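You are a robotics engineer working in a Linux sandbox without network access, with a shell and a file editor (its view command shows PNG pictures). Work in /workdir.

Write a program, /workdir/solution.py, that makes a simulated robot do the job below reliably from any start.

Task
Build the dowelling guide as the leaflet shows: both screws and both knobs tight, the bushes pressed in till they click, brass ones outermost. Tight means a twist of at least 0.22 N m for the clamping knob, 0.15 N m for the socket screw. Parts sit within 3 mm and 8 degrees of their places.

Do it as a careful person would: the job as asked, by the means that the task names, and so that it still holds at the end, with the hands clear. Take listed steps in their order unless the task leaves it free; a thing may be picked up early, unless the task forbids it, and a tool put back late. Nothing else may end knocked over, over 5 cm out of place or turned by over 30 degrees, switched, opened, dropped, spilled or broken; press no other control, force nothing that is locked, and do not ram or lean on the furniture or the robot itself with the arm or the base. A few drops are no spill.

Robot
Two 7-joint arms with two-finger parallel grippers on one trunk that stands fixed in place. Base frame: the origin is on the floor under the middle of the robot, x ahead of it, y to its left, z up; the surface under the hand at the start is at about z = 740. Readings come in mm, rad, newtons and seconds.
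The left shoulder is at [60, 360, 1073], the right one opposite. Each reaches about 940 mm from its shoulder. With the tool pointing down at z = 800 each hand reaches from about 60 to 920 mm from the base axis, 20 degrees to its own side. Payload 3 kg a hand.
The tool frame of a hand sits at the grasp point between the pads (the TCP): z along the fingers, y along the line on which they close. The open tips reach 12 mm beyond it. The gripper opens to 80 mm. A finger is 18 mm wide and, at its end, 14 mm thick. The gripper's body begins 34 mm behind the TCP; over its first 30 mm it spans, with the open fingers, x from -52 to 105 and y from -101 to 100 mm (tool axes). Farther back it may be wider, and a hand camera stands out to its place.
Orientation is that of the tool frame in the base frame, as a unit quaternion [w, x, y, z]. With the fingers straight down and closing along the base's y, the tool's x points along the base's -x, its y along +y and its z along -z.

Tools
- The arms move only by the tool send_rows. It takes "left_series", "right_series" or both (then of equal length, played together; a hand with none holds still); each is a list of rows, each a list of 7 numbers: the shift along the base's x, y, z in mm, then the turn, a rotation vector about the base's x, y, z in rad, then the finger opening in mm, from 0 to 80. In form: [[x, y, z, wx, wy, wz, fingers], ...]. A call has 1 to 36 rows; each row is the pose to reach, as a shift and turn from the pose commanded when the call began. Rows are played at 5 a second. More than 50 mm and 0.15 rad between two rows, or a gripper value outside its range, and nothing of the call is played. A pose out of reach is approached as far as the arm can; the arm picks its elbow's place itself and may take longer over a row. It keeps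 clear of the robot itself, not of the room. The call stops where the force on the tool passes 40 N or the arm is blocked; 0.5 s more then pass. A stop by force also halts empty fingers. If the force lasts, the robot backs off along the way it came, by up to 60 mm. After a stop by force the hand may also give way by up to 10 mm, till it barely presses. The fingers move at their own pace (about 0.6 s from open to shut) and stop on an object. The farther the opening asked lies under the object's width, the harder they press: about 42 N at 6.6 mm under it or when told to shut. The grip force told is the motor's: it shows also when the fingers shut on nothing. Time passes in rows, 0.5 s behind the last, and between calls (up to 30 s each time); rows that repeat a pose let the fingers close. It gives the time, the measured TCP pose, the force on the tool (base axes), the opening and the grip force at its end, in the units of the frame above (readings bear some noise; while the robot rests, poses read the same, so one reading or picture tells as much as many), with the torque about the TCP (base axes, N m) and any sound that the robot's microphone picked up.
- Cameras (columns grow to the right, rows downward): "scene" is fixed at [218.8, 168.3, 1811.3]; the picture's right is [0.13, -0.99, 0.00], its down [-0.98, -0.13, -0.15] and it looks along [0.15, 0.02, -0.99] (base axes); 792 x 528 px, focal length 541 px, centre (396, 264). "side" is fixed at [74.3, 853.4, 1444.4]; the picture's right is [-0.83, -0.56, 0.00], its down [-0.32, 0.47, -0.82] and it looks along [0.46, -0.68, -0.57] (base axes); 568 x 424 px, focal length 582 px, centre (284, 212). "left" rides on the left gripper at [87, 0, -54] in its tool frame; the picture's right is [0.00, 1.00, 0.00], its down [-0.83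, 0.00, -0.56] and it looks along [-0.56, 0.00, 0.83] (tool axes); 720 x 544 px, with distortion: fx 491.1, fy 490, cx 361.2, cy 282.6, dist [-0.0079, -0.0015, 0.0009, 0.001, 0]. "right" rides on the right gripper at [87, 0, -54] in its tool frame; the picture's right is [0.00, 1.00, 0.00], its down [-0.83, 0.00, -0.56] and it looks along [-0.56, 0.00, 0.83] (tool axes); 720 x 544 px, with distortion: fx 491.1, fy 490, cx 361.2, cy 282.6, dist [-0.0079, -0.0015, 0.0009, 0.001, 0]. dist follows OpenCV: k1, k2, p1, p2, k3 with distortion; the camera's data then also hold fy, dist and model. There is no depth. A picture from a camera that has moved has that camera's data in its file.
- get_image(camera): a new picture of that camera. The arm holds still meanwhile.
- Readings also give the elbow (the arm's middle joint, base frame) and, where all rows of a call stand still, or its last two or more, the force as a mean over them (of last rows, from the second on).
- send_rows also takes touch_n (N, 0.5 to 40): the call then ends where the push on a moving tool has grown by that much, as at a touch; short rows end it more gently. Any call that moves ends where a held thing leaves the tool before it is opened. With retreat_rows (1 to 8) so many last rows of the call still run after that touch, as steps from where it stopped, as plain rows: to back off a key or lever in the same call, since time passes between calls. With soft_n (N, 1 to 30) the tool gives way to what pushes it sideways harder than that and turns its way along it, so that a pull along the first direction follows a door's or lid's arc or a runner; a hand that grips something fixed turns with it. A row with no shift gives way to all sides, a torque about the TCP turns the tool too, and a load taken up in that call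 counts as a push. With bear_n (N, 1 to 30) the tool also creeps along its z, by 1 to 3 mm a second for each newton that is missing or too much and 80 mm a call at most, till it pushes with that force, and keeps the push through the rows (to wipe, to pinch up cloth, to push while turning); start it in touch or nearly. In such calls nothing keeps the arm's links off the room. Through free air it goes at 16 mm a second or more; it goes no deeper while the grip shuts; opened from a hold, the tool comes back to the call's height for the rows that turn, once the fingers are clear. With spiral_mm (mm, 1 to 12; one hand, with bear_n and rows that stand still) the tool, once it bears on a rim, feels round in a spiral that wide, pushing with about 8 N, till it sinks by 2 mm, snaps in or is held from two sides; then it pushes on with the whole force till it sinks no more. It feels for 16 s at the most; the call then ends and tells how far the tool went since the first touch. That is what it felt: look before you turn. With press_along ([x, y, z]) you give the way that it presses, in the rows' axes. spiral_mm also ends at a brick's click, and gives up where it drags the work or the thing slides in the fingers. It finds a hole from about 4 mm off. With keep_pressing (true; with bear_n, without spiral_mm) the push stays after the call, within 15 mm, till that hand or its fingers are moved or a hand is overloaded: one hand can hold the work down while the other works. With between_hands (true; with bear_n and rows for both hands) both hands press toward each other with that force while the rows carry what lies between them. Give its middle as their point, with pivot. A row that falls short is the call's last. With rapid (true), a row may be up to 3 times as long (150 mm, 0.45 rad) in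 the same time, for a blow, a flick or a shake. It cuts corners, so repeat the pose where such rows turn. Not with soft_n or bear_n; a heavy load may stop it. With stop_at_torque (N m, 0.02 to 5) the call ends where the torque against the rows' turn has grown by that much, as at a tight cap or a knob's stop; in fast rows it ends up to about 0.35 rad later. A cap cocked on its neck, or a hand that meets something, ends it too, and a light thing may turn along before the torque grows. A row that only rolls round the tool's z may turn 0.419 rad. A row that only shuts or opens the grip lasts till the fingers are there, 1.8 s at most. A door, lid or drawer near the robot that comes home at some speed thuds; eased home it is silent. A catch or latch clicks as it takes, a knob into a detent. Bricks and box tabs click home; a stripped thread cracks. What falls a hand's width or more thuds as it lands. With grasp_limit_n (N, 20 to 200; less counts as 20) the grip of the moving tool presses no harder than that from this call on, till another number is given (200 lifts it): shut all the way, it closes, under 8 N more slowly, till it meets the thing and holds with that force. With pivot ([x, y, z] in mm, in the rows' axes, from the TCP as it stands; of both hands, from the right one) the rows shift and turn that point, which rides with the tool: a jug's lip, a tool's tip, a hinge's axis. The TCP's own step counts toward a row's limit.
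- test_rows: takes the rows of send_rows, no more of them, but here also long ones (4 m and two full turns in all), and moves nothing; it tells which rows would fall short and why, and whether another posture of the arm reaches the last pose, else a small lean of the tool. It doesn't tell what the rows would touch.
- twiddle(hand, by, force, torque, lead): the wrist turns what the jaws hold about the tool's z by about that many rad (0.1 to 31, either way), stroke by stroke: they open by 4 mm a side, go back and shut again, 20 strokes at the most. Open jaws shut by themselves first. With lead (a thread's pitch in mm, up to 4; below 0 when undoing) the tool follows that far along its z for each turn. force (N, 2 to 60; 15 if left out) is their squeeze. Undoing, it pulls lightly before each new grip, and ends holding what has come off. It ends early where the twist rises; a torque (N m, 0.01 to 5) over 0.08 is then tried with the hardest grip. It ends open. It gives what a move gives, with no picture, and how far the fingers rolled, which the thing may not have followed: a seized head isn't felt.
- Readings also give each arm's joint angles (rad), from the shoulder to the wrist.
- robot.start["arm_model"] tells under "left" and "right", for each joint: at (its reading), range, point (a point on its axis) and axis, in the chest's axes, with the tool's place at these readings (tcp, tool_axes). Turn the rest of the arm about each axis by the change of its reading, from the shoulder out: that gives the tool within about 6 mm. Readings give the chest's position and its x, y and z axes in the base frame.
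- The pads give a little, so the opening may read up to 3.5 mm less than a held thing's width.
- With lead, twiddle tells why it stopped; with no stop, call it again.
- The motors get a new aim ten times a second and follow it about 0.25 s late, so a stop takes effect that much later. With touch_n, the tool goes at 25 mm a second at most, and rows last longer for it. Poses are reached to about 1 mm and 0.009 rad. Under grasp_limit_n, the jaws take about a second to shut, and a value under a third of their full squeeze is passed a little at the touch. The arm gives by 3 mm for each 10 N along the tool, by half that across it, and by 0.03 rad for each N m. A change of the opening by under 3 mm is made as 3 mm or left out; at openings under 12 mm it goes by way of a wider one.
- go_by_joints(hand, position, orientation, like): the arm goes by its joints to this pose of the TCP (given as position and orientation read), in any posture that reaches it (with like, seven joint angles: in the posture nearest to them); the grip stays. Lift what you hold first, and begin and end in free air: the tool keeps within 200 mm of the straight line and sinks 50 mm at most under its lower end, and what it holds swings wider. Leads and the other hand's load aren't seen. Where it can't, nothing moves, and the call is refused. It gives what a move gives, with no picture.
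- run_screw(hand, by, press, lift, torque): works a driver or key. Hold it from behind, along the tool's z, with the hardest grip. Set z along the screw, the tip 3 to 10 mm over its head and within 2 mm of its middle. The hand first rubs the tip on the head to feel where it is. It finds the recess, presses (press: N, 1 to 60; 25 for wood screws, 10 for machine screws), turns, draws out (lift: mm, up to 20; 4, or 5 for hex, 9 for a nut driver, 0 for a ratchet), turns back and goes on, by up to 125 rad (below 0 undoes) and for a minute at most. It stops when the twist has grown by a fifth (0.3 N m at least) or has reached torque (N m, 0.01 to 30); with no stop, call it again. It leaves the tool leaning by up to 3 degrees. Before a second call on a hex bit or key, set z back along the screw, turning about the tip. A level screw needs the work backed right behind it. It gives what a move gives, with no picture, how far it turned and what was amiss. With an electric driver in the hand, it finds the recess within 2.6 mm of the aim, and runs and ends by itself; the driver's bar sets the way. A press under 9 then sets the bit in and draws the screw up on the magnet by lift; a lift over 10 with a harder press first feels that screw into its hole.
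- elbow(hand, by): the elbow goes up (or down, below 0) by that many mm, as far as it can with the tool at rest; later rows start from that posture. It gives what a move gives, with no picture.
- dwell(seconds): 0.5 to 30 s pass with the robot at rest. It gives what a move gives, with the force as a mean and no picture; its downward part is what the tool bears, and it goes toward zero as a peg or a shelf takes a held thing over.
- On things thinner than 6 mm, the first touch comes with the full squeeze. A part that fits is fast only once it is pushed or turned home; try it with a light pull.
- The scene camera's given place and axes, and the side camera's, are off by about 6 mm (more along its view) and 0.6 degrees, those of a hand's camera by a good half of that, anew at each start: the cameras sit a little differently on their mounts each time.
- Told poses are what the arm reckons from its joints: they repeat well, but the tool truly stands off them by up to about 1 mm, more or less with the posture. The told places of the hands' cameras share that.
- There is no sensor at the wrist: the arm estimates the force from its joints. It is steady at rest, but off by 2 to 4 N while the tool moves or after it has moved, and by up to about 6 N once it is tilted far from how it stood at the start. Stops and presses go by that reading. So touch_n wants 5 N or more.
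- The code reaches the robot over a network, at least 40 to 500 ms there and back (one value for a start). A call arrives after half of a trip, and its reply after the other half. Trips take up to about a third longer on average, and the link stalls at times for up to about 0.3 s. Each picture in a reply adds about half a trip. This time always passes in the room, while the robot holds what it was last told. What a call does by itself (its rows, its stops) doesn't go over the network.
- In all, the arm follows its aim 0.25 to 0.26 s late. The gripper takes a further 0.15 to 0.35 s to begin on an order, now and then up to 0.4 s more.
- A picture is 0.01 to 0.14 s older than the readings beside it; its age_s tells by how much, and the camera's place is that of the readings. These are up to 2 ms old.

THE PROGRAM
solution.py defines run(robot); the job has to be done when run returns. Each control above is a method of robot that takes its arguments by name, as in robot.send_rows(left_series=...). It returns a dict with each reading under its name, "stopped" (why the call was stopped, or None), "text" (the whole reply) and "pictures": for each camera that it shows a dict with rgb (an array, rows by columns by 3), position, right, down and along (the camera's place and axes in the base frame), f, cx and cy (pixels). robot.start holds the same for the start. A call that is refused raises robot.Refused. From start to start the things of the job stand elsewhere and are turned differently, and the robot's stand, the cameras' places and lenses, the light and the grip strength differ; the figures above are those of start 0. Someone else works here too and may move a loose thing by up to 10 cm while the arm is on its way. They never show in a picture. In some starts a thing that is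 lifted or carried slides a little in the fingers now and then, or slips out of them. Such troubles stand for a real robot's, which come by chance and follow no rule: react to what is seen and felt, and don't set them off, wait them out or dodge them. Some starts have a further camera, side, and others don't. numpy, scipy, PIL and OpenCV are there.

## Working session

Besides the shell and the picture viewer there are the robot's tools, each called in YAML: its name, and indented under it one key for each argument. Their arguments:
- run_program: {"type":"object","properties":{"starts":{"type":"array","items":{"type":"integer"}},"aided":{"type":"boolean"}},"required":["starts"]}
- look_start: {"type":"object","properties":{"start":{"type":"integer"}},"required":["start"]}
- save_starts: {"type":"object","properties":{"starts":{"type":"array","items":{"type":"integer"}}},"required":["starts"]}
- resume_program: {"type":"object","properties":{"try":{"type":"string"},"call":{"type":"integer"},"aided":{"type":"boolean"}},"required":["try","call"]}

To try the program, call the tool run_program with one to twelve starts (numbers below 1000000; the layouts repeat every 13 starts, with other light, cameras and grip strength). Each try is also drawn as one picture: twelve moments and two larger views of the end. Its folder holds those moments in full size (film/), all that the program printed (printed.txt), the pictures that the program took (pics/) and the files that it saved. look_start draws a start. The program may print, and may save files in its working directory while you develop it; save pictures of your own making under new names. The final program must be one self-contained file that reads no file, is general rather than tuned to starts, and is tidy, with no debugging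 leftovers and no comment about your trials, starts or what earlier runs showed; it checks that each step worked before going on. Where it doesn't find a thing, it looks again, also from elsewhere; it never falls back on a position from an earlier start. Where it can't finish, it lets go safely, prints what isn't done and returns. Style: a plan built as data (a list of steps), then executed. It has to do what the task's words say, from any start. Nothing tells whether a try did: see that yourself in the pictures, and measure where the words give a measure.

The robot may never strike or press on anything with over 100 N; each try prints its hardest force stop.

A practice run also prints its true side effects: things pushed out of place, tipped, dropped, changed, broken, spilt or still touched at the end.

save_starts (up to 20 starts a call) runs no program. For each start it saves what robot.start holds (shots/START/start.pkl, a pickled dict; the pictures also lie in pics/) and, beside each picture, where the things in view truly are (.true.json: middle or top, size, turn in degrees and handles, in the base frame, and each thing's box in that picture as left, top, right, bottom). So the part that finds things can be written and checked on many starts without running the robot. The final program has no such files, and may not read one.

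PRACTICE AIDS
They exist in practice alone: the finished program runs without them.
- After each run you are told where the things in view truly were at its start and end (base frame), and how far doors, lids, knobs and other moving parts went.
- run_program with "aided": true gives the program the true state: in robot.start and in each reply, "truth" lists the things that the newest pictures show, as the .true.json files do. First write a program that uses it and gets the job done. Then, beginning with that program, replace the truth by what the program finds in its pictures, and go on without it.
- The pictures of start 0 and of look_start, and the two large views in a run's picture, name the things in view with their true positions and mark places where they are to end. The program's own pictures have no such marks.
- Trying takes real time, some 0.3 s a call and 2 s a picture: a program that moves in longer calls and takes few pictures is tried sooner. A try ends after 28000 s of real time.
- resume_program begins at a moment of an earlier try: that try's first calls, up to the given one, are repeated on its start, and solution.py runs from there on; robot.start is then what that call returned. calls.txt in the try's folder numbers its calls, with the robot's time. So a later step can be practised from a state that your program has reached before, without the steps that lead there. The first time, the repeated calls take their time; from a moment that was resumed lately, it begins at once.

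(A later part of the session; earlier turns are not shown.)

```bash
cd /workdir && ls && wc -l src/* && cat src/j_cell.py
```

```text
__pycache__
pics
runs
scratch
shots
solution.py
src
start0
    95 src/a_geom.py
   125 src/b_view.py
   124 src/c_shape.py
    70 src/d_fit.py
   141 src/e_kinds.py
   166 src/f_world.py
   186 src/g_find.py
   192 src/h_hand.py
   252 src/i_grasp.py
   519 src/j_cell.py
   281 src/k_steps.py
  2151 total


# ---------------------------------------------------------------- the robot at its work place

CRUISE = TABLE + 112    # the fingers, and what they carry, travel above this level
AWKWARD = 100           # the cost of a grip that is taken only if there is no other way
ACROSS_GRAIN = turn(Z, 40) @ X  # stereo needs its baseline slanted to the grain of the wood


@dataclass(frozen=True)
class Seat:
    """Where a part goes, in the frame of its anchor. It is guided over the last `entry` mm of its way down, and
    in once it is within `play` of the place. The hand may lean by `lean` degrees, and lets go `drop` mm early.
    From the place it may be screwed down by `thread` mm."""
    kind: Kind
    anchor: Kind
    place: tuple
    entry: float
    play: float = 3.0
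    lean: float = 23.0
    drop: float = 0.0
    thread: float = 0.0
    yaw: float = 0.0

    def pose(self, world):
        return world.the(self.anchor).pose @ Pose(self.place, turn(Z, self.yaw))

    def goals(self, world, rise=0.0):
        pose = self.pose(world).shifted((self.drop + rise) * Z)
        return [pose @ likeness for likeness in self.kind.likenesses()]


def nearest_turn(poses, pose):
    return max(poses, key=lambda other: np.trace(other.R @ pose.R.T))


def swept(hand, start, end, opening=0):
    """The points that a hand and its load pass through between two poses."""
    points = np.vstack([BODY_SKIN, finger_skin(0, round(max(hand.width, opening)))[::3]])
    if hand.load:
        points = np.vstack([points, hand.grasp(hand.load.shape.sample)])
    return np.array([pose(points) for pose in [start] + hand.between(start, end, 16)])


class Cell:
    """Looks, moves, takes things and puts them down."""

    def __init__(self, robot):
        readings = dict(robot.start)
        self.hands = [Hand(robot, readings, name) for name in ("left", "right")]
        self.world, self.centre, self.key_seat, self.surveys = World(), None, None, 0
        self.shunned = []   # closing directions of the grips that failed in this step

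    @property
    def clicked(self):
        return any(hand.clicked for hand in self.hands)

    def forget_clicks(self):
        for hand in self.hands:
            hand.clicked = False

    def other(self, hand):
        return self.hands[hand is self.hands[0]]

    def relief(self, *without):
        return self.world.relief(*without, *(hand.load for hand in self.hands))

    # ------------------------------------------------------------ moving

    def together(self, *goals):
        """Move both hands at once, high above the table."""
        paths = [hand.between(hand.pose, goal, 45) for hand, goal in zip(self.hands, goals)]
        count = max(map(len, paths)) + 1
        for first in range(0, count, 36):
            rows = {hand.name + "_series": hand.rows((path + path[-1:] * count)[first:min(count, first + 36)])
                    for hand, path in zip(self.hands, paths)}
            if self.hands[0].call("send_rows", **rows)["stopped"]:
                raise Trouble("a hand met something on its way")

    def route(self, hand, goal, opening=0):
        """Legs that lead up, across at a level that clears everything, and down to the goal."""
        relief, start = self.relief(), hand.pose
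        for level in np.arange(CRUISE, CRUISE + 300, 8):
            up, across = (Pose((*pose.p[:2], max(pose.p[2], level)), pose.R) for pose in (start, goal))
            points = swept(hand, up, across, opening)
            if points[..., 2].min() >= CRUISE and relief.gap(points, 12).min() > 10:
                return [(up, 25), (across, 42), (goal, 12)]
        raise Trouble(f"the {hand.name} hand has no free way")

    def rest(self, hand, afresh=False):
        """Send a hand home, and have its arm unwind there if need be."""
        if not near(hand.pose, hand.home, 30, 20):
            legs = self.route(hand, hand.home)
            hand.go(*legs[:3 if hand.reaches(legs) else 1])
        if afresh or hand.wound_up or not near(hand.pose, hand.home, 30, 20):
            hand.unwind()

    def park(self):
        for hand in sorted(self.hands, key=lambda hand: -hand.pose.p[2]):
            self.rest(hand)

    def travel(self, hand, goal, opening=None, then=(), alone=True):
        """Go to the goal, if the arm can get there and on through the poses `then`."""
        if alone:
            self.rest(self.other(hand))
        for afresh in (False, True):
            if afresh:
                self.rest(hand, afresh)
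            up, *legs = self.route(hand, goal, opening or 0)
            if hand.reaches([up, *legs, *((pose, 25) for pose in then)]):
                break
        else:
            hand.barred += [goal, *then]
            raise OutOfReach(f"the {hand.name} hand cannot get to its place")
        if opening is None:
            return hand.go(up, *legs)
        if up[0].p[2] > hand.pose.p[2] + 1:
            hand.go(up)
        hand.opening = opening
        hand.go(*legs)

    # ------------------------------------------------------------ looking

    def find_plate(self, views):
        """The rough pose of the blue plate, from views that all show it."""
        points = np.pad(Relief.ground_plan(2), ((0, 0), (0, 0), (0, 1)), constant_values=TABLE + 22)
        share = np.mean([view.sees(points) * BLUE.match(view.tints(points)) for view in views], axis=0) ** 2
        for clarity, cell, yaw in peaks(share, 1, 40, 208, 1):
            if clarity > 0.15:
                return Pose(points[cell] - 10 * Z, turn(Z, yaw))
        return None

    def calibrate(self):
        """Work out, from views of the blue plate, how each camera sits and how the two arms' readings differ."""
        for hand in self.hands:
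            hand.opening = 20.0
        for x, y in ((0, 0), (0, 130), (0, -130), (90, 0), (-60, 0)):
            self.together(*(Pose((390 + x, y + 200 * hand.side, 1100), turn(Z, -35 * hand.side) @ turn(Y, 5) @ DOWN)
                            for hand in self.hands))
            firsts = [hand.look() for hand in self.hands]
            if rough := self.find_plate(firsts):
                break
        else:
            raise Trouble("the blue plate is not to be seen")
        plates, slack = [], (20, 20, 0.1, 0.01, 0.01, 5)
        for hand, first in zip(self.hands, firsts):
            views = []
            for ahead, aside, distance, yaw, lean in ((0, 0, 230, 50, 5), (20, 0, 250, 0, 30), (-20, 130, 320, -20, 22),
                                                      (40, 0, 240, -90, 0), (40, 0, 250, -140, 25)):
                pose = viewpoint(rough.p + (ahead, aside * hand.side, 10), distance, yaw * hand.side, lean)
                self.together(*(pose if one is hand else one.home for one in self.hands))
                views.append(hand.look())
            plate = self.find_plate(views) or rough
            plate = fit(PLATE.shape, plate, views, slack, (28, 20, 14, 10, 6, 4, 3, 2), calibrate=True)
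            first.remount(views[0].mount)
            plate = fit(PLATE.shape, plate, views + [first], slack, (8, 6, 4, 3, 2, 2, 2), calibrate=True)
            if np.mean([agreement(PLATE.shape, plate, [view]) for view in views]) < 0.6:
                raise Trouble(f"the {hand.name} camera's views of the plate do not agree")
            border = plate(lattice((-45, -35, 35), np.arange(-100, 101, 10), [0]).reshape(-1, 3))
            hand.mount = first.mount
            hand.white = hand.white + np.median(np.vstack([view.tints(border[view.sees(border)]) for view in views]), axis=0)[:2]
            plates.append(plate.p)
        for hand, place in zip(self.hands, plates):
            hand.bias = hand.bias + np.mean(plates, axis=0) - place
        self.centre = np.mean(plates, axis=0) + 58 * X

    def photograph(self):
        """Pairs of views that cover the work place and the leaflets. Each time they are from elsewhere."""
        self.park()
        slant, shift = ((0, 0), (30, 25), (-30, -25), (-12, 40))[self.surveys % 4]
        self.surveys += 1
        pairs = []
        for hand in self.hands[::-1]:
            hand.opening = 20.0
            for target, *aim in (((10 + 110 * hand.side + shift, 0, 0), 350, slant, 18 - 4 * hand.side),
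                                 ((300, 150, 100), 400, 0, -18), ((120 + shift, 190, 0), 350, slant, 14),
                                 ((-100 + shift, 190, 0), 350, slant, 22)):
                pose = viewpoint(self.centre + np.multiply(target, (1, hand.side, 1)), *aim)
                across = unit(np.cross((pose @ CAMERA).axis, ACROSS_GRAIN))
                pairs.append([])
                for step in (-25, 25):
                    self.together(*(pose.shifted(step * across) if one is hand else one.home for one in self.hands))
                    pairs[-1].append(hand.look())
        return pairs

    def survey(self, *needed):
        """See where everything is: from above, then from close by where in doubt. Again if needed kinds are missing."""
        world = self.world
        if self.centre is None:
            self.calibrate()
        for _ in range(3):
            survey = Survey(world, self.centre, self.photograph())
            doubts = survey.run()
            for kind in world.missing():
                for thing in [thing for thing in doubts if thing.kind is kind and world.vacant(kind, thing.pose)][:3]:
                    if kind in world.missing() and self.inspect(thing, SURE) and world.vacant(kind, thing.pose):
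                        world.add(kind, thing.pose)
            survey.mark_clutter()
            self.centre = next((board.pose.p + 12 * Z for board in world.all(BOARD)), self.centre)
            missing = [kind.name for kind in world.missing() if kind in (BOARD, BASE, *needed)]
            if not missing:
                return
        raise Trouble("not to be found: " + ", ".join(missing))

    def refit(self, thing, views, most=np.inf):
        """Correct a thing's pose from new views, unless by more than `most` mm. Tells whether they show it."""
        kind, others = self.world.looks(thing.kind), self.world.beside(thing)
        flat = min(thing.pose.tilt, 180 - thing.pose.tilt) < 0.5 or thing.seated
        slack, best = (3, 3, 0.01, 0.01, 0.01, 5) if flat else (1.5, 1.5, 0.2, 1, 1, 3), (0, None)
        for doubt, reaches in ((0, (10, 6, 4, 3, 2)), (0.12, (30, 22, 15, 10, 6, 4, 3, 2))):
            if best[0] < (SURE if kind.grips else 0.6):
                pose = fit(kind.shape, thing.pose, views, slack, reaches, others)
                best = likeliest([best, (merit(kind, pose, views, others) - doubt, pose)])
        seen = best[0] > (FAIR if best[1] and not kind.grips and near(best[1], thing.pose, 2.5, 2) else LIKELY)
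        if seen and near(best[1], thing.pose, most):
            self.world.update(thing, best[1])
        return seen

    def refit_seat(self, seat, view):
        """Correct the pose of what the seat is in. Tells whether the view shows it."""
        carrier, anchor = (self.world.the(kind) for kind in (STAND if seat.anchor is STAND else BASE, seat.anchor))
        seen = self.refit(carrier, [view])
        return anchor is not carrier and self.refit(anchor, [view], 1.5 if seen else np.inf) or seen

    def refit_load(self, hand, *views):
        """Correct where the load sits in the fingers, if enough of it shows."""
        thing, best = hand.load, (0, None)
        others = self.world.beside(thing) + [hand.as_obstacle()] * (len(views) > 1)
        if sum(len(outline(thing.shape, thing.pose, view, others)[0]) for view in views) < 24:
            return
        firm = (0.4, 0.4, 1, 1.5, 4, 1.5) if thing.kind.grips[0].thin else (0.25, 0.2, 1, 0.3, 2, 0.3)
        kind, slides = (replace(KEY, paint=ANY_COLOUR), (4, -3, 8, 12, 16)) if thing.kind is KEY else (thing.kind, (4, -3, 8))
        for doubt, slide, slack in ((0, 0, firm), (0.06, 0, (0.4, 0.4, 1, 4, 4, 3)), *((0.15, slide, firm) for slide in slides)):
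            if best[0] < SURE:
                pose = fit(thing.shape, thing.pose.shifted(-slide * Z), views, slack,
                           (14, 10, 6, 4, 3, 3) if slide else (10, 6, 4, 3, 3), others, hand.pose.R)
                best = likeliest([best, (merit(kind, pose, views, others) - doubt, pose)])
        if best[0] < 0.6 * LIKELY:
            raise Trouble(f"the {thing.kind.name} does not sit in the fingers as it should")
        thing.pose, hand.grasp = best[1], hand.pose.inv() @ best[1]

    def viewpoints(self, hand, place):
        """Poses from which a hand can see a place from different sides."""
        relief, found = self.relief(), []
        for off in (100, 0, -100):
            poses = (viewpoint(place, distance, hand.mid_yaw(place) + off + more, lean)
                     for distance in (190, 230, 280, 340) for lean in (4, 20, -12) for more in (0, 25, -25))
            found += islice((pose for pose in poses if hand.effort(pose) < 9 and has_room(relief, pose.R, pose.p, 0, 80, 10, 15)), 1)
        return found

    def inspect(self, thing, least=LIKELY):
        """Work out a thing's pose anew from close views. Tells whether it is still about where it was."""
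        world, views = self.world, []
        kind, place, others = world.looks(thing.kind), thing.pose(thing.kind.landmark), world.beside(thing)
        plans = [(hand, self.viewpoints(hand, place)) for hand in self.hands]
        hand, poses = min(plans, key=lambda plan: sum(plan[0].effort(pose) - 20 for pose in plan[1]))
        for pose in poses:
            self.travel(hand, pose, None if hand.load else 30)
            views.append(hand.look())
        if not views:
            return False
        ground = world.relief(thing, *(other for other in others if other.kind.grips and not other.seated))
        best = settle(kind, thing.pose, views, ground, others)
        for leaning in (False, True):
            if best[0] < SURE + 0.1:
                best = likeliest([best, search(kind, place, heading(thing.pose.R[:, 1]) - 90, leaning, views, ground, others)])
        if best[0] > least:
            world.update(thing, best[1])
        return best[0] > least

    # ------------------------------------------------------------ taking

    def plan_pick(self, thing, seat=None):
        """The best grip on a thing: one that puts it in the seat, or lets the other hand take over, or sets it aside."""
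        relief, goals, kind = self.relief(thing), seat and seat.goals(self.world, -1.2), thing.kind
        takes = cache(lambda hand: straight_takes(relief, self.other(hand), kind, goals))
        if not kind.period and 1 < thing.pose.tilt < 179:
            across = unit(np.cross(Z, thing.pose.axis))
            thing.pose = Pose(thing.pose.p, np.column_stack([across, np.cross(thing.pose.axis, across), thing.pose.axis]))

        def off_axis(R):
            return min(angle(R[:, 2], -Z), angle(R[:, 2], Z) if kind.flips else 180)

        routes = ((0, lambda R: off_axis(R) <= seat.lean, lambda hand, held, width: putting(relief, hand, goals, held, width, seat.lean).cost),
                  (30, lambda R: angle(R[:, 2], -Z) > 72 or kind.flips, lambda hand, held, width: passing(hand, held, width, takes(hand)).cost),
                  (70, lambda R: True, lambda hand, held, width: 0.1 * off_axis(held.R)))
        best = Move(200)
        for toll, wanted, onward in routes if seat else routes[-1:]:
            if toll < best.cost:
                move = picking(relief, self.hands, thing, wanted, onward, self.shunned, best.cost - toll)
                best = replace(move, cost=move.cost + toll) if move.tool else best
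        return best

    def plan_drag(self, thing):
        """The best way to slide a thing to where it can be taken, near the board. Small loose parts in the way go along."""
        small = [other for other in self.world.beside(thing) if other.kind.small and not other.seated]
        fixed, relief, best = self.relief(thing, *small), self.relief(thing), (np.inf,)
        off = thing.middle - self.centre
        ways = [way for way in drags(fixed, relief, self.hands, thing)
                if (np.abs(off + way[3]) < np.maximum(np.abs(off) + 20, (180, 250, 99))).all()]
        ways.sort(key=lambda way: way[0] - 0.3 * np.linalg.norm(way[3]))
        for cost, hand, tool, shift in ways[:24]:
            moved = Thing(thing.kind, thing.pose.shifted(shift))
            bumps = relief.gap(moved.pose(moved.shape.sample), 1) < fixed.gap(moved.pose(moved.shape.sample), 1) - 2
            cost, bound = cost + 15 * bumps, 60 - 0.3 * np.linalg.norm(shift)
            cost += picking(fixed if bumps else relief, self.hands, moved, lambda R: True, lambda *_: 0, (),
                            min(bound, best[0] - cost)).cost
            if cost < best[0] - 0.01:
                best = cost, hand, tool, shift
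        return best[1:]

    def make_room(self, thing):
        """Take away a small part that lies beside a thing."""
        gaps = {other: np.linalg.norm(other.middle - thing.middle) - thing.shape.radius
                for other in self.world.beside(thing) if other.kind.small and not other.seated}
        for other in sorted(gaps, key=gaps.get):
            if gaps[other] < 70 and self.plan_pick(other).tool:
                return self.set_aside(self.pick(lambda: [other]))
        raise Trouble(f"the {thing.kind.name} lies where the fingers cannot get at it")

    def drag(self, hand, tool, shift):
        self.travel(hand, tool.shifted(60 * Z), 0, [tool, tool.shifted(shift)])
        hand.go((tool.shifted(40 * Z), 8))
        hand.feel(tool.shifted(-4 * Z), 6, 4)
        pressed = hand.pose.shifted(-2.5 * Z)
        hand.play([pressed] * 2 + hand.between(pressed, pressed.shifted(shift), 4) + [pressed.shifted(shift)], touch_n=25)
        hand.go((hand.pose.shifted(8 * Z), 4), (hand.pose.shifted(40 * Z), 10))

    def close_on(self, hand, thing, move):
        """Shut the fingers, which stand about at the move's pose, and check what they find."""
        hand.fingers(0)
        if not move.width - 4.5 < hand.width < move.width + 1.5:
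            found = hand.width
            hand.fingers(move.opening)
            raise Trouble(f"the fingers shut to {found:.1f} mm on the {thing.kind.name}")
        off = hand.pose.inv()(move.tool.p) * (1, 0, 1)
        hand.load, hand.grasp, hand.load_width = thing, Pose(off) @ move.held.inv(), hand.width

    def first_choice(self, things, seat):
        """The first of the things that can be taken well, or else the one that can be taken best, and the move."""
        plans = []
        for thing in things:
            if all(move.cost > AWKWARD for _, move in plans):
                plans.append((thing, self.plan_pick(thing, seat)))
        return min(plans, key=lambda plan: plan[1].cost)

    def approach(self, choice, seat):
        """Bring a hand over a thing of the choice, which is freed first if it is hemmed in, and see that it still lies
        there. Tells the thing and the move that takes it."""
        inspected = []
        for trial in range(10):
            thing, move = self.first_choice(choice(), seat)
            if thing not in inspected and (thing.pose.tilt > 0.5 or move.cost > AWKWARD or self.shunned):
                inspected.append(thing)
                if not self.inspect(thing):
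                    raise Trouble(f"the {thing.kind.name} is no longer where it was")
            elif move.cost > AWKWARD and (trial < 5 or not move.tool) and (plan := self.plan_drag(thing)):
                self.drag(*plan)
                self.survey(thing.kind)
                inspected.clear()
            elif not move.tool:
                self.make_room(thing)
                inspected.clear()
            else:
                was = thing.pose
                self.travel(move.hand, backed(move.tool, 42), move.opening, [move.tool, move.tool.shifted(60 * Z)])
                if not self.refit(thing, [move.hand.look()]):
                    raise Trouble(f"the {thing.kind.name} is no longer where it was")
                if np.linalg.norm(thing.middle - was(thing.shape.middle)) < 3:
                    return thing, replace(move, tool=thing.pose @ was.inv() @ move.tool)
        raise Trouble(f"the {thing.kind.name} does not keep still")

    def pick(self, choice, seat=None):
        """Take one of the things that choice() lists. Tells the hand that holds it."""
        thing, move = self.approach(choice, seat)
        hand = move.hand
        self.shunned.append(move.tool.R[:, 1])
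        hand.go((backed(move.tool, 30), 8))
        if hand.feel(backed(move.tool, -move.sink)):
            if not near(hand.pose, backed(move.tool, -move.sink / 2), 3 + move.sink / 2):
                raise Trouble(f"the fingers met something on their way to the {thing.kind.name}")
            hand.play([hand.pose.shifted(0.4 * Z)])
        self.close_on(hand, thing, move)
        self.lift(hand)
        self.refit_load(hand, hand.look())
        self.shunned.pop()
        return hand

    def lift(self, hand):
        """Raise the load and, where there is room, bring it in from the table's edge, over which it could be lost."""
        relief, clear = self.relief(), hand.pose.shifted(24 * (hand.load.pose.axis if hand.load.pose.tilt < 10 else Z))
        inward = np.clip(self.centre[0] - 90 - clear.p[0], 0, 70)
        *goals, straight = (clear.shifted(26 * Z + share * inward * X) for share in (1, 0.5, 0))
        goal = next((goal for goal in goals if relief.gap(swept(hand, clear, goal), 8).min() > 4), straight)
        hand.go((clear, 6), (goal, 13))

    def hand_over(self, giver, take):
        """Pass the giver's load to the other hand."""
        thing, taker = giver.load, take.hand
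        given = take.tool @ take.held.inv() @ giver.grasp.inv()
        self.travel(giver, given, then=[backed(given, 150)])
        view = giver.look()
        self.travel(taker, backed(take.tool, 150), take.opening, [take.tool], alone=False)
        try:
            taker.go((backed(take.tool, 70), 25), (backed(take.tool, 50), 10))
            self.refit_load(giver, view, taker.look())
            take.tool = thing.pose @ take.held
            taker.go((backed(take.tool, 28), 8))
            if taker.feel(take.tool) and not near(taker.pose, take.tool, 2.5):
                raise Trouble(f"the hands met in passing the {thing.kind.name}")
            self.close_on(taker, thing, take)
        except Trouble:
            taker.go((backed(taker.pose, 150), 15))
            raise
        giver.load = None
        giver.fingers(giver.width + 13)
        giver.go((backed(giver.pose, 30), 10), (backed(giver.pose, 150), 30))
        self.rest(giver)
        self.refit_load(taker, taker.look())

    def plan_put(self, hand, seat):
        return putting(self.relief(), hand, seat.goals(self.world, 1), hand.grasp.inv(), round(hand.load_width + 1), seat.lean + 7)

    def spares(self, seat):
        """The loose things that go to the seat, the nearest first."""
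        if not self.world.loose(seat.kind):
            self.survey(seat.kind)
        place = seat.pose(self.world).p
        return sorted(self.world.loose(seat.kind), key=lambda thing: np.linalg.norm(thing.middle - place))

    def fetch(self, seat):
        """Get a part into a hand such that it can be put at the seat. Tells that hand."""
        for _ in range(6):
            hand = next((hand for hand in self.hands if hand.load), None) or self.pick(lambda: self.spares(seat), seat)
            if self.plan_put(hand, seat).tool:
                return hand
            takes = straight_takes(self.relief(), self.other(hand), seat.kind, seat.goals(self.world, -1.2))
            take = passing(hand, hand.grasp.inv(), round(hand.load_width + 1), takes)
            if take.tool:
                self.hand_over(hand, take)
            else:
                self.set_aside(hand, seat)
        raise Trouble(f"no grip on the {seat.kind.name} will put it in place")

    # ------------------------------------------------------------ putting

    def let_go(self, hand, opening):
        hand.load = None
        hand.fingers(opening)
        hand.go((hand.pose.shifted(15 * Z), 8), (hand.pose.shifted(45 * Z), 15))

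    def lay_downs(self, hand):
        """Moves that lay the load down in a way that it will stay, first where the board has the most room."""
        kind, relief, board = hand.load.kind, self.relief(), self.world.the(BOARD).pose
        level = board.p[2] + 12
        room = cv2.distanceTransform((np.abs(relief.at(Relief.ground_plan()) - level) < 1).astype(np.uint8), cv2.DIST_L2, 3)
        places = board(lattice(np.arange(-140, 101, 20), np.arange(-210, 211, 20), [12]).reshape(-1, 3))
        places = sorted(places, key=lambda p: 0.03 * np.linalg.norm(p - hand.load.middle) - min(room[Relief.cells(p)], 55))
        straight = Pose(R=DOWN @ hand.grasp.R)
        tilt = next((tilt for tilt in kind.tilts + (180,) * kind.flips if abs(tilt - straight.tilt) < 48), straight.tilt)
        rest = swing(straight.axis, turn(Z, heading(straight.axis)) @ turn(Y, tilt) @ Z) @ straight.R
        lowest = np.vstack([kind.shape.sample, hand.grasp.inv()(finger_skin(round(hand.width), round(hand.width) + 12))])
        for (margin, step), (k, place) in product(((10, 90), (3, 15)), enumerate(places[:150])):
            poses = [Pose(place - R @ kind.shape.middle, R) for R in (turn(Z, yaw) @ rest for yaw in range(k * 15 % step, 360, step))]
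            poses = [pose.shifted((level + 3 - pose(lowest)[:, 2].min()) * Z) for pose in poses]
            poses = [pose for pose in poses if relief.gap(pose(kind.shape.sample), margin) > 2]
            if (move := putting(relief, hand, poses, hand.grasp.inv(), round(hand.load_width + 1), 48)).tool:
                yield move

    def set_aside(self, hand, seat=None):
        """Lay the load down, if possible where it can be taken again in a way that gets it to the seat."""
        if hand.load.kind is KEY and angle(hand.grasp.axis, -Z) < 40:
            return self.let_go(hand, self.lower(hand, self.key_seat))
        moves = list(islice(self.lay_downs(hand), 12 if seat else 1))
        if not moves:
            raise Trouble(f"there is no room to lay the {hand.load.kind.name} down")
        laid = (Thing(hand.load.kind, move.tool.shifted(-3 * Z) @ hand.grasp) for move in moves)
        move = next((move for move, thing in zip(moves, laid) if seat and self.plan_pick(thing, seat).cost < 70), moves[0])
        self.travel(hand, move.tool.shifted(20 * Z), then=[move.tool])
        hand.feel(move.tool.shifted(-8 * Z))
        self.let_go(hand, move.opening)

    def aim_at(self, hand, seat, clearance):
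        """Bring the load over the seat, by sight, to that height above its entry. Tells the move that seats it."""
        world, move = self.world, self.plan_put(hand, seat)
        if not move.tool:
            raise Trouble(f"the {seat.kind.name} has shifted in the fingers")
        self.travel(hand, move.tool.shifted(max(CRUISE - seat.pose(world).p[2], seat.entry + 25) * Z), then=[move.tool])
        for look in range(4):
            view, before = hand.look(), move.tool
            self.refit_load(hand, view)
            hidden = look and seat.kind is BAR
            if not hidden and not self.refit_seat(seat, view) and look == 0:
                raise Trouble(f"the {seat.anchor.name} is no longer where it was")
            move.tool = nearest_turn(seat.goals(world), hand.load.pose) @ hand.grasp.inv()
            over = move.tool.shifted((seat.entry + clearance) * Z)
            hand.go(*[(Pose((*over.p[:2], hand.pose.p[2]), over.R), 10)] * (look == 0), (over, 10))
            if look and near(move.tool, before, 1.5):
                break
        return move

    def lower(self, hand, seat):
        """Let the load down into the seat, feeling round where it catches. Tells the opening that frees it."""
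        for _ in range(3):
            move = self.aim_at(hand, seat, 5)
            level, caught = move.tool.p[2], np.inf
            hand.feel(move.tool.shifted(-(0 if seat.drop else 2) * Z))
            for spiral in (False, True, False, True, False):
                if hand.pose.p[2] <= level + seat.play or spiral and hand.pose.p[2] > caught - 1:
                    break
                if spiral:
                    caught = hand.pose.p[2]
                    hand.play([hand.pose] * 3, bear_n=10, spiral_mm=3, press_along=[0, 0, -1])
                else:
                    hand.feel(Pose((*hand.pose.p[:2], level - 1), hand.pose.R), force=10)
            if hand.pose.p[2] <= level + seat.play:
                return move.opening
            hand.go((Pose((*hand.pose.p[:2], level + seat.entry + 12), hand.pose.R), 5))
        raise Trouble(f"the {seat.kind.name} does not go in")
```

```bash
cd /workdir && cat src/k_steps.py
```

```text
# ---------------------------------------------------------------- the steps of the job

PITCH, STROKE = 1.25, 240   # mm a turn of the threads; degrees a stroke of the wrist
SCREW_TORQUE = 0.45         # N m, with a margin over the 0.15 asked
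KNOB_TORQUES = ((2, 0.5), (3, 0.36), (5, 0.3))  # a mean of so many noisy readings over so many N m proves the 0.22 asked


def misfit(thing, seat, world):
    """How far a thing is from sitting in the seat, as a share of what is allowed. The key has a loose fit."""
    goal = nearest_turn([pose.shifted(-seat.drop * Z) for pose in seat.goals(world)], thing.pose)
    off = thing.middle - goal(thing.shape.middle)
    turned = abs(wrap(thing.pose.yaw - goal.yaw)) if seat.kind in (BAR, PLATE, SPACER) else 0
    tipped = np.radians(angle(thing.pose.axis, goal.axis)) * thing.shape.radius
    aside = max(np.hypot(*off[:2]), tipped)
    return max(aside / (10 if seat.kind is KEY else 1.8), off[2] / seat.play, -off[2] / 3, turned / 5)


def occupant(cell, seat):
    """The thing that is nearest to the seat."""
    place = seat.pose(cell.world)(seat.kind.shape.middle)
    return min(cell.world.all(seat.kind), key=lambda thing: np.linalg.norm(thing.middle - place), default=None)


def filled(cell, seat):
    """Whether a part sits in the seat already. If one of its kind has been lost sight of, look there."""
    world = cell.world
    if seat.kind in world.missing():
        guess = Thing(seat.kind, seat.pose(world))
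        if cell.inspect(guess, FAIR) and misfit(guess, seat, world) < 1:
            world.add(seat.kind, guess.pose)
    thing = occupant(cell, seat)
    return thing is not None and misfit(thing, seat, world) < 1


def confirm(cell, hand, thing, seat):
    """See that a thing just let go sits in the seat, unless it was heard to click in."""
    world, view = cell.world, hand.look()
    cell.refit_seat(seat, view)
    thing.pose = nearest_turn([pose.shifted(-seat.drop * Z) for pose in seat.goals(world)], thing.pose)
    if not (cell.clicked or cell.refit(thing, [view]) and misfit(thing, seat, world) < 0.75):
        if not (cell.inspect(thing) and misfit(thing, seat, world) < 1):
            raise Trouble(f"the {seat.kind.name} does not sit in its place")


def count_as_seated(cell, seat):
    thing = occupant(cell, seat)
    if thing.pose.tilt > 90:
        thing.pose = thing.pose @ Pose(2 * thing.shape.middle, turn(Y, 180))
    thing.pose = Pose((*thing.middle[:2], seat.pose(cell.world).p[2]), turn(Z, thing.pose.yaw))
    thing.seated = True


def put(cell, seat):
    """Fetch a part and set it in its seat."""
    if not filled(cell, seat):
        hand = cell.fetch(seat)
        thing = hand.load
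        cell.forget_clicks()
        cell.let_go(hand, cell.lower(hand, seat))
        confirm(cell, hand, thing, seat)


def mount(cell, seat):
    put(cell, seat)
    count_as_seated(cell, seat)


def put_key_back(cell):
    put(cell, cell.key_seat)


def thread_left(cell, hand, seat):
    """See how far a screw or knob still has to go down its thread."""
    thing, view, finds = occupant(cell, seat), hand.look(), []
    if cell.refit_seat(seat, view):
        bottom, others = seat.pose(cell.world).p - seat.thread * Z, cell.world.beside(thing)
        for rise, spun in product(np.linspace(0, seat.thread, 4), {0, seat.kind.period / 3, -seat.kind.period / 3}):
            pose = fit(thing.shape, Pose(bottom + rise * Z, turn(Z, spun) @ thing.pose.R), [view],
                       (0.1, 0.1, 3, 0.01, 0.01, 10), (8, 5, 3, 2), others)
            finds.append((merit(thing.kind, pose, [view], others), pose))
    worth, pose = likeliest(finds)
    if worth < 0.8 * LIKELY:
        raise Trouble(f"the {seat.kind.name} is not to be seen in its place")
    thing.pose = pose
    return pose.p[2] - bottom[2]


def roll(hand, place, end, sink=0.0):
    """Roll the upright hand about a place to the yaw `end`, sinking by so many mm."""
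    start = hand.yaw(hand.pose)
    shares = [*np.linspace(0, 1, 2 + int(abs(end - start) / 22)), 1]
    hand.play([Pose(place - sink * t * Z, upright(start + t * (end - start))) for t in shares])


def screw_down(cell, seat, level, squeeze, stroke):
    """Work a screw or knob down its thread, the TCP `level` mm above its foot: grip it, have stroke(hand, thread left)
    turn it, let go and wind the wrist back, till a stroke tells that it was the last. Tells the thread then left."""
    thing, width = occupant(cell, seat), seat.kind.grips[0].width
    start = thing.pose.p + level * Z
    sweeps = {hand: [Pose(start, upright(hand.mid_yaw(start) + off)) for off in (118, 0, 118 - STROKE)] for hand in cell.hands}
    hand = min(sweeps, key=lambda hand: sum(map(hand.effort, sweeps[hand])))
    wound, period = hand.mid_yaw(start) + 118, seat.kind.period or 1
    cell.travel(hand, Pose(start + 40 * Z, upright(wound)), width + 12, sweeps[hand])
    left = thread_left(cell, hand, seat)
    first = wound + wrap(thing.pose.yaw - wound, period)
    lowest = seat.pose(cell.world).p + (level - seat.thread) * Z
    hand.go((Pose(lowest + (left + 28) * Z, upright(first)), 8))
    if hand.feel(Pose(lowest + left * Z, upright(first))):
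        raise Trouble(f"the fingers met something on their way to the {seat.kind.name}")
    for _ in range(20):
        hand.fingers(0, squeeze)
        if abs(hand.width - width) > 4:
            raise Trouble(f"the fingers missed the {seat.kind.name}")
        done, last = stroke(hand, left), hand.yaw(hand.pose)
        left -= PITCH * (first - last) / 360
        thing.pose = Pose(lowest + (max(left, 0) - level) * Z, turn(Z, last))
        if done:
            cell.let_go(hand, width + 12)
            return thread_left(cell, hand, seat)
        if left < -3:
            break
        hand.fingers(width + 12)
        first = wound + wrap(last - wound, period)
        roll(hand, lowest + max(left, 0) * Z, first)
    raise Trouble(f"the {seat.kind.name} does not go down its thread")


def spin(hand, way):
    """Spin what the hand holds `way` mm down its thread, or as far as one stroke goes."""
    degrees = min(STROKE, 360 * way / PITCH)
    roll(hand, hand.pose.p, hand.yaw(hand.pose) - degrees, PITCH * degrees / 360)


def screw_stroke(hand, left):
    spin(hand, left + 0.5)
    return left + 0.4 < PITCH * STROKE / 360


def run_screw_in(cell, seat):
    """Run a screw in with a light grip, which slips once the head is down."""
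    if not any(screw_down(cell, seat, 37.5, 20, screw_stroke) < 0.7 for _ in range(3)):
        raise Trouble("the screw does not go in")


def tighten_screw(cell, seat):
    """Turn a screw tight with the hex key. If it resists before it has turned at all, try a second time."""
    socket, resisted = Seat(KEY, BAR, (*seat.place[:2], 32 - seat.thread), 0, lean=3), False
    for _ in range(6):
        hand = cell.fetch(socket)
        cell.aim_at(hand, socket, 6)
        reply = hand.call("run_screw", hand=hand.name, by=12, press=10, lift=5, torque=SCREW_TORQUE)
        hand.go((hand.pose.shifted(25 * Z), 6))
        if thread_left(cell, hand, seat) < 1.5 and "twist has grown" in reply["text"]:
            if resisted or reply["turned"] > 0.25:
                return
            resisted = True
    raise Trouble("the screw does not go tight")


def tighten_knob(cell, seat):
    """Spin a knob down its stud. The loose base would swing round with it as it goes tight, so take the last of the
    thread in small steps, pressing the base to the board and feeling the twist after each."""
    idle, twists = [], []

    def stroke(hand, left):
        idle.append(hand.twist)
        if left > 1:
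            spin(hand, left - 0.7)
            return False
        end, tight = hand.yaw(hand.pose) - STROKE + 12, False
        hand.play([hand.pose.shifted(-7 * Z)] * 3)
        while not tight and hand.yaw(hand.pose) > end and hand.push > 8:
            hand.play([hand.pose.turned(turn(Z, -10))] * 3)
            twists.append(hand.twist)
            zero = np.median(idle + twists[:-5])
            tight = any(np.mean(twists[-count:]) - zero > least for count, least in KNOB_TORQUES if len(twists) >= count)
        hand.play([hand.pose.turned(turn(Z, 1)).shifted(6.5 * Z)] * 3)
        return tight

    if screw_down(cell, seat, 25.5, 200, stroke) > 1.5:
        raise Trouble("the knob is stuck above the washer")


def press_in(cell, seat):
    """Set a bush in its hole and, unless it has clicked by then, press it with the finger tips, ever harder."""
    put(cell, seat)
    if not cell.clicked:
        top = seat.pose(cell.world)((0, -3 * np.sign(seat.place[1]), 20 + TIP))
        bush, spots = occupant(cell, seat), [Pose(top, upright(yaw)) for yaw in range(0, 360, 15)]
        move = cheapest(putting(cell.relief(bush), hand, spots, Pose(), 0, 1) for hand in cell.hands)
        if not (hand := move.hand):
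            raise Trouble(f"there is no room to press the {seat.kind.name} in")
        cell.travel(hand, move.tool.shifted(12 * Z), 0, [move.tool])
        for step in (2, 4, 6):
            hand.feel(move.tool.shifted(-3 * Z))
            if not cell.clicked:
                hand.play(hand.between(hand.pose, hand.pose.shifted(-24 * Z), step))
            hand.go((move.tool.shifted(8 * Z), 5))
            if cell.clicked:
                break
        cell.let_go(hand, 40)
        confirm(cell, hand, bush, replace(seat, play=1.2))
    count_as_seated(cell, seat)
    if not cell.clicked:
        print(f"The {seat.kind.name} sits flush, but no click was heard.")


def look_round(cell):
    """Find the things, and note how the key stands."""
    cell.survey(STAND, KEY)
    key = cell.world.the(STAND).pose.inv() @ cell.world.the(KEY).pose
    cell.key_seat = Seat(KEY, STAND, (0, 65 * np.sign(key.p[1]), 2), 20, lean=3, yaw=key.yaw)


def free_hands(cell):
    for hand in cell.hands:
        if not hand.load and hand.width > hand.opening + 2:
            cell.let_go(hand, hand.width + 12)
    for hand in cell.hands:
        if hand.load:
            cell.set_aside(hand)


# ---------------------------------------------------------------- the plan

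SCREW_SEATS = [Seat(SCREW, BAR, (0, y, 0), 18, thread=6) for y in (46, -46)]
KNOB_SEATS = [Seat(KNOB, BASE, (-20, y, 67.5), 4.5, play=2.5, thread=7.5) for y in (86, -86)]

PLAN = [
    ("find the base and the parts", look_round),
    ("lay the stop bar in the recess", mount, Seat(BAR, BASE, (28, 0, 23), 3, play=1.6)),
    *[step for seat in SCREW_SEATS
      for step in (("set a socket screw in the bar", mount, seat), ("run a socket screw in", run_screw_in, seat))],
    *[("tighten a socket screw", tighten_screw, seat) for seat in SCREW_SEATS],
    ("put the hex key back in its stand", put_key_back),
    *[("put a spacer on its stud", mount, Seat(SPACER, BASE, (-20, y, 26), 46)) for y in (86, -86)],
    ("put the guide plate on the studs", mount, Seat(PLATE, BASE, (-20, 0, 48), 14)),
    *[("put a washer on its stud", mount, Seat(WASHER, BASE, (-20, y, 58), 8, drop=6)) for y in (86, -86)],
    *[step for seat in KNOB_SEATS
      for step in (("set a knob on its stud", mount, seat), ("tighten a knob", tighten_knob, seat))],
    *[(f"press a {kind.name} in", press_in, Seat(kind, PLATE, (0, y, 0), 10, play=4))
      for kind, y in ((BRASS, 54), (STEEL, 18), (STEEL, -18), (BRASS, -54))],
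    ("take the hands away", Cell.park),
]


def attempt(cell, title, action, *arguments):
    """Carry out one step; after a trouble, with free hands and a fresh look again. Tells whether it is done."""
    cell.shunned, troubles, upset = [], 0, False
    cell.forget_clicks()
    for hand in cell.hands:
        hand.barred = []
    for _ in range(25):
        try:
            if upset:
                free_hands(cell)
                cell.survey()
                upset = False
            action(cell, *arguments)
            return True
        except OutOfReach:
            continue
        except Trouble as trouble:
            print(f"{title}: {trouble}")
            troubles, upset = troubles + 1, True
            if troubles == 8:
                break
    return False


def run(robot):
    cell = Cell(robot)
    for done, step in enumerate(PLAN):
        if not attempt(cell, *step):
            attempt(cell, "put down what the hands hold", free_hands)
            attempt(cell, *PLAN[-1])
            print("Not done: " + "; ".join(title for title, *_ in PLAN[done:]))
            return
    print("The dowelling guide is built.")
```

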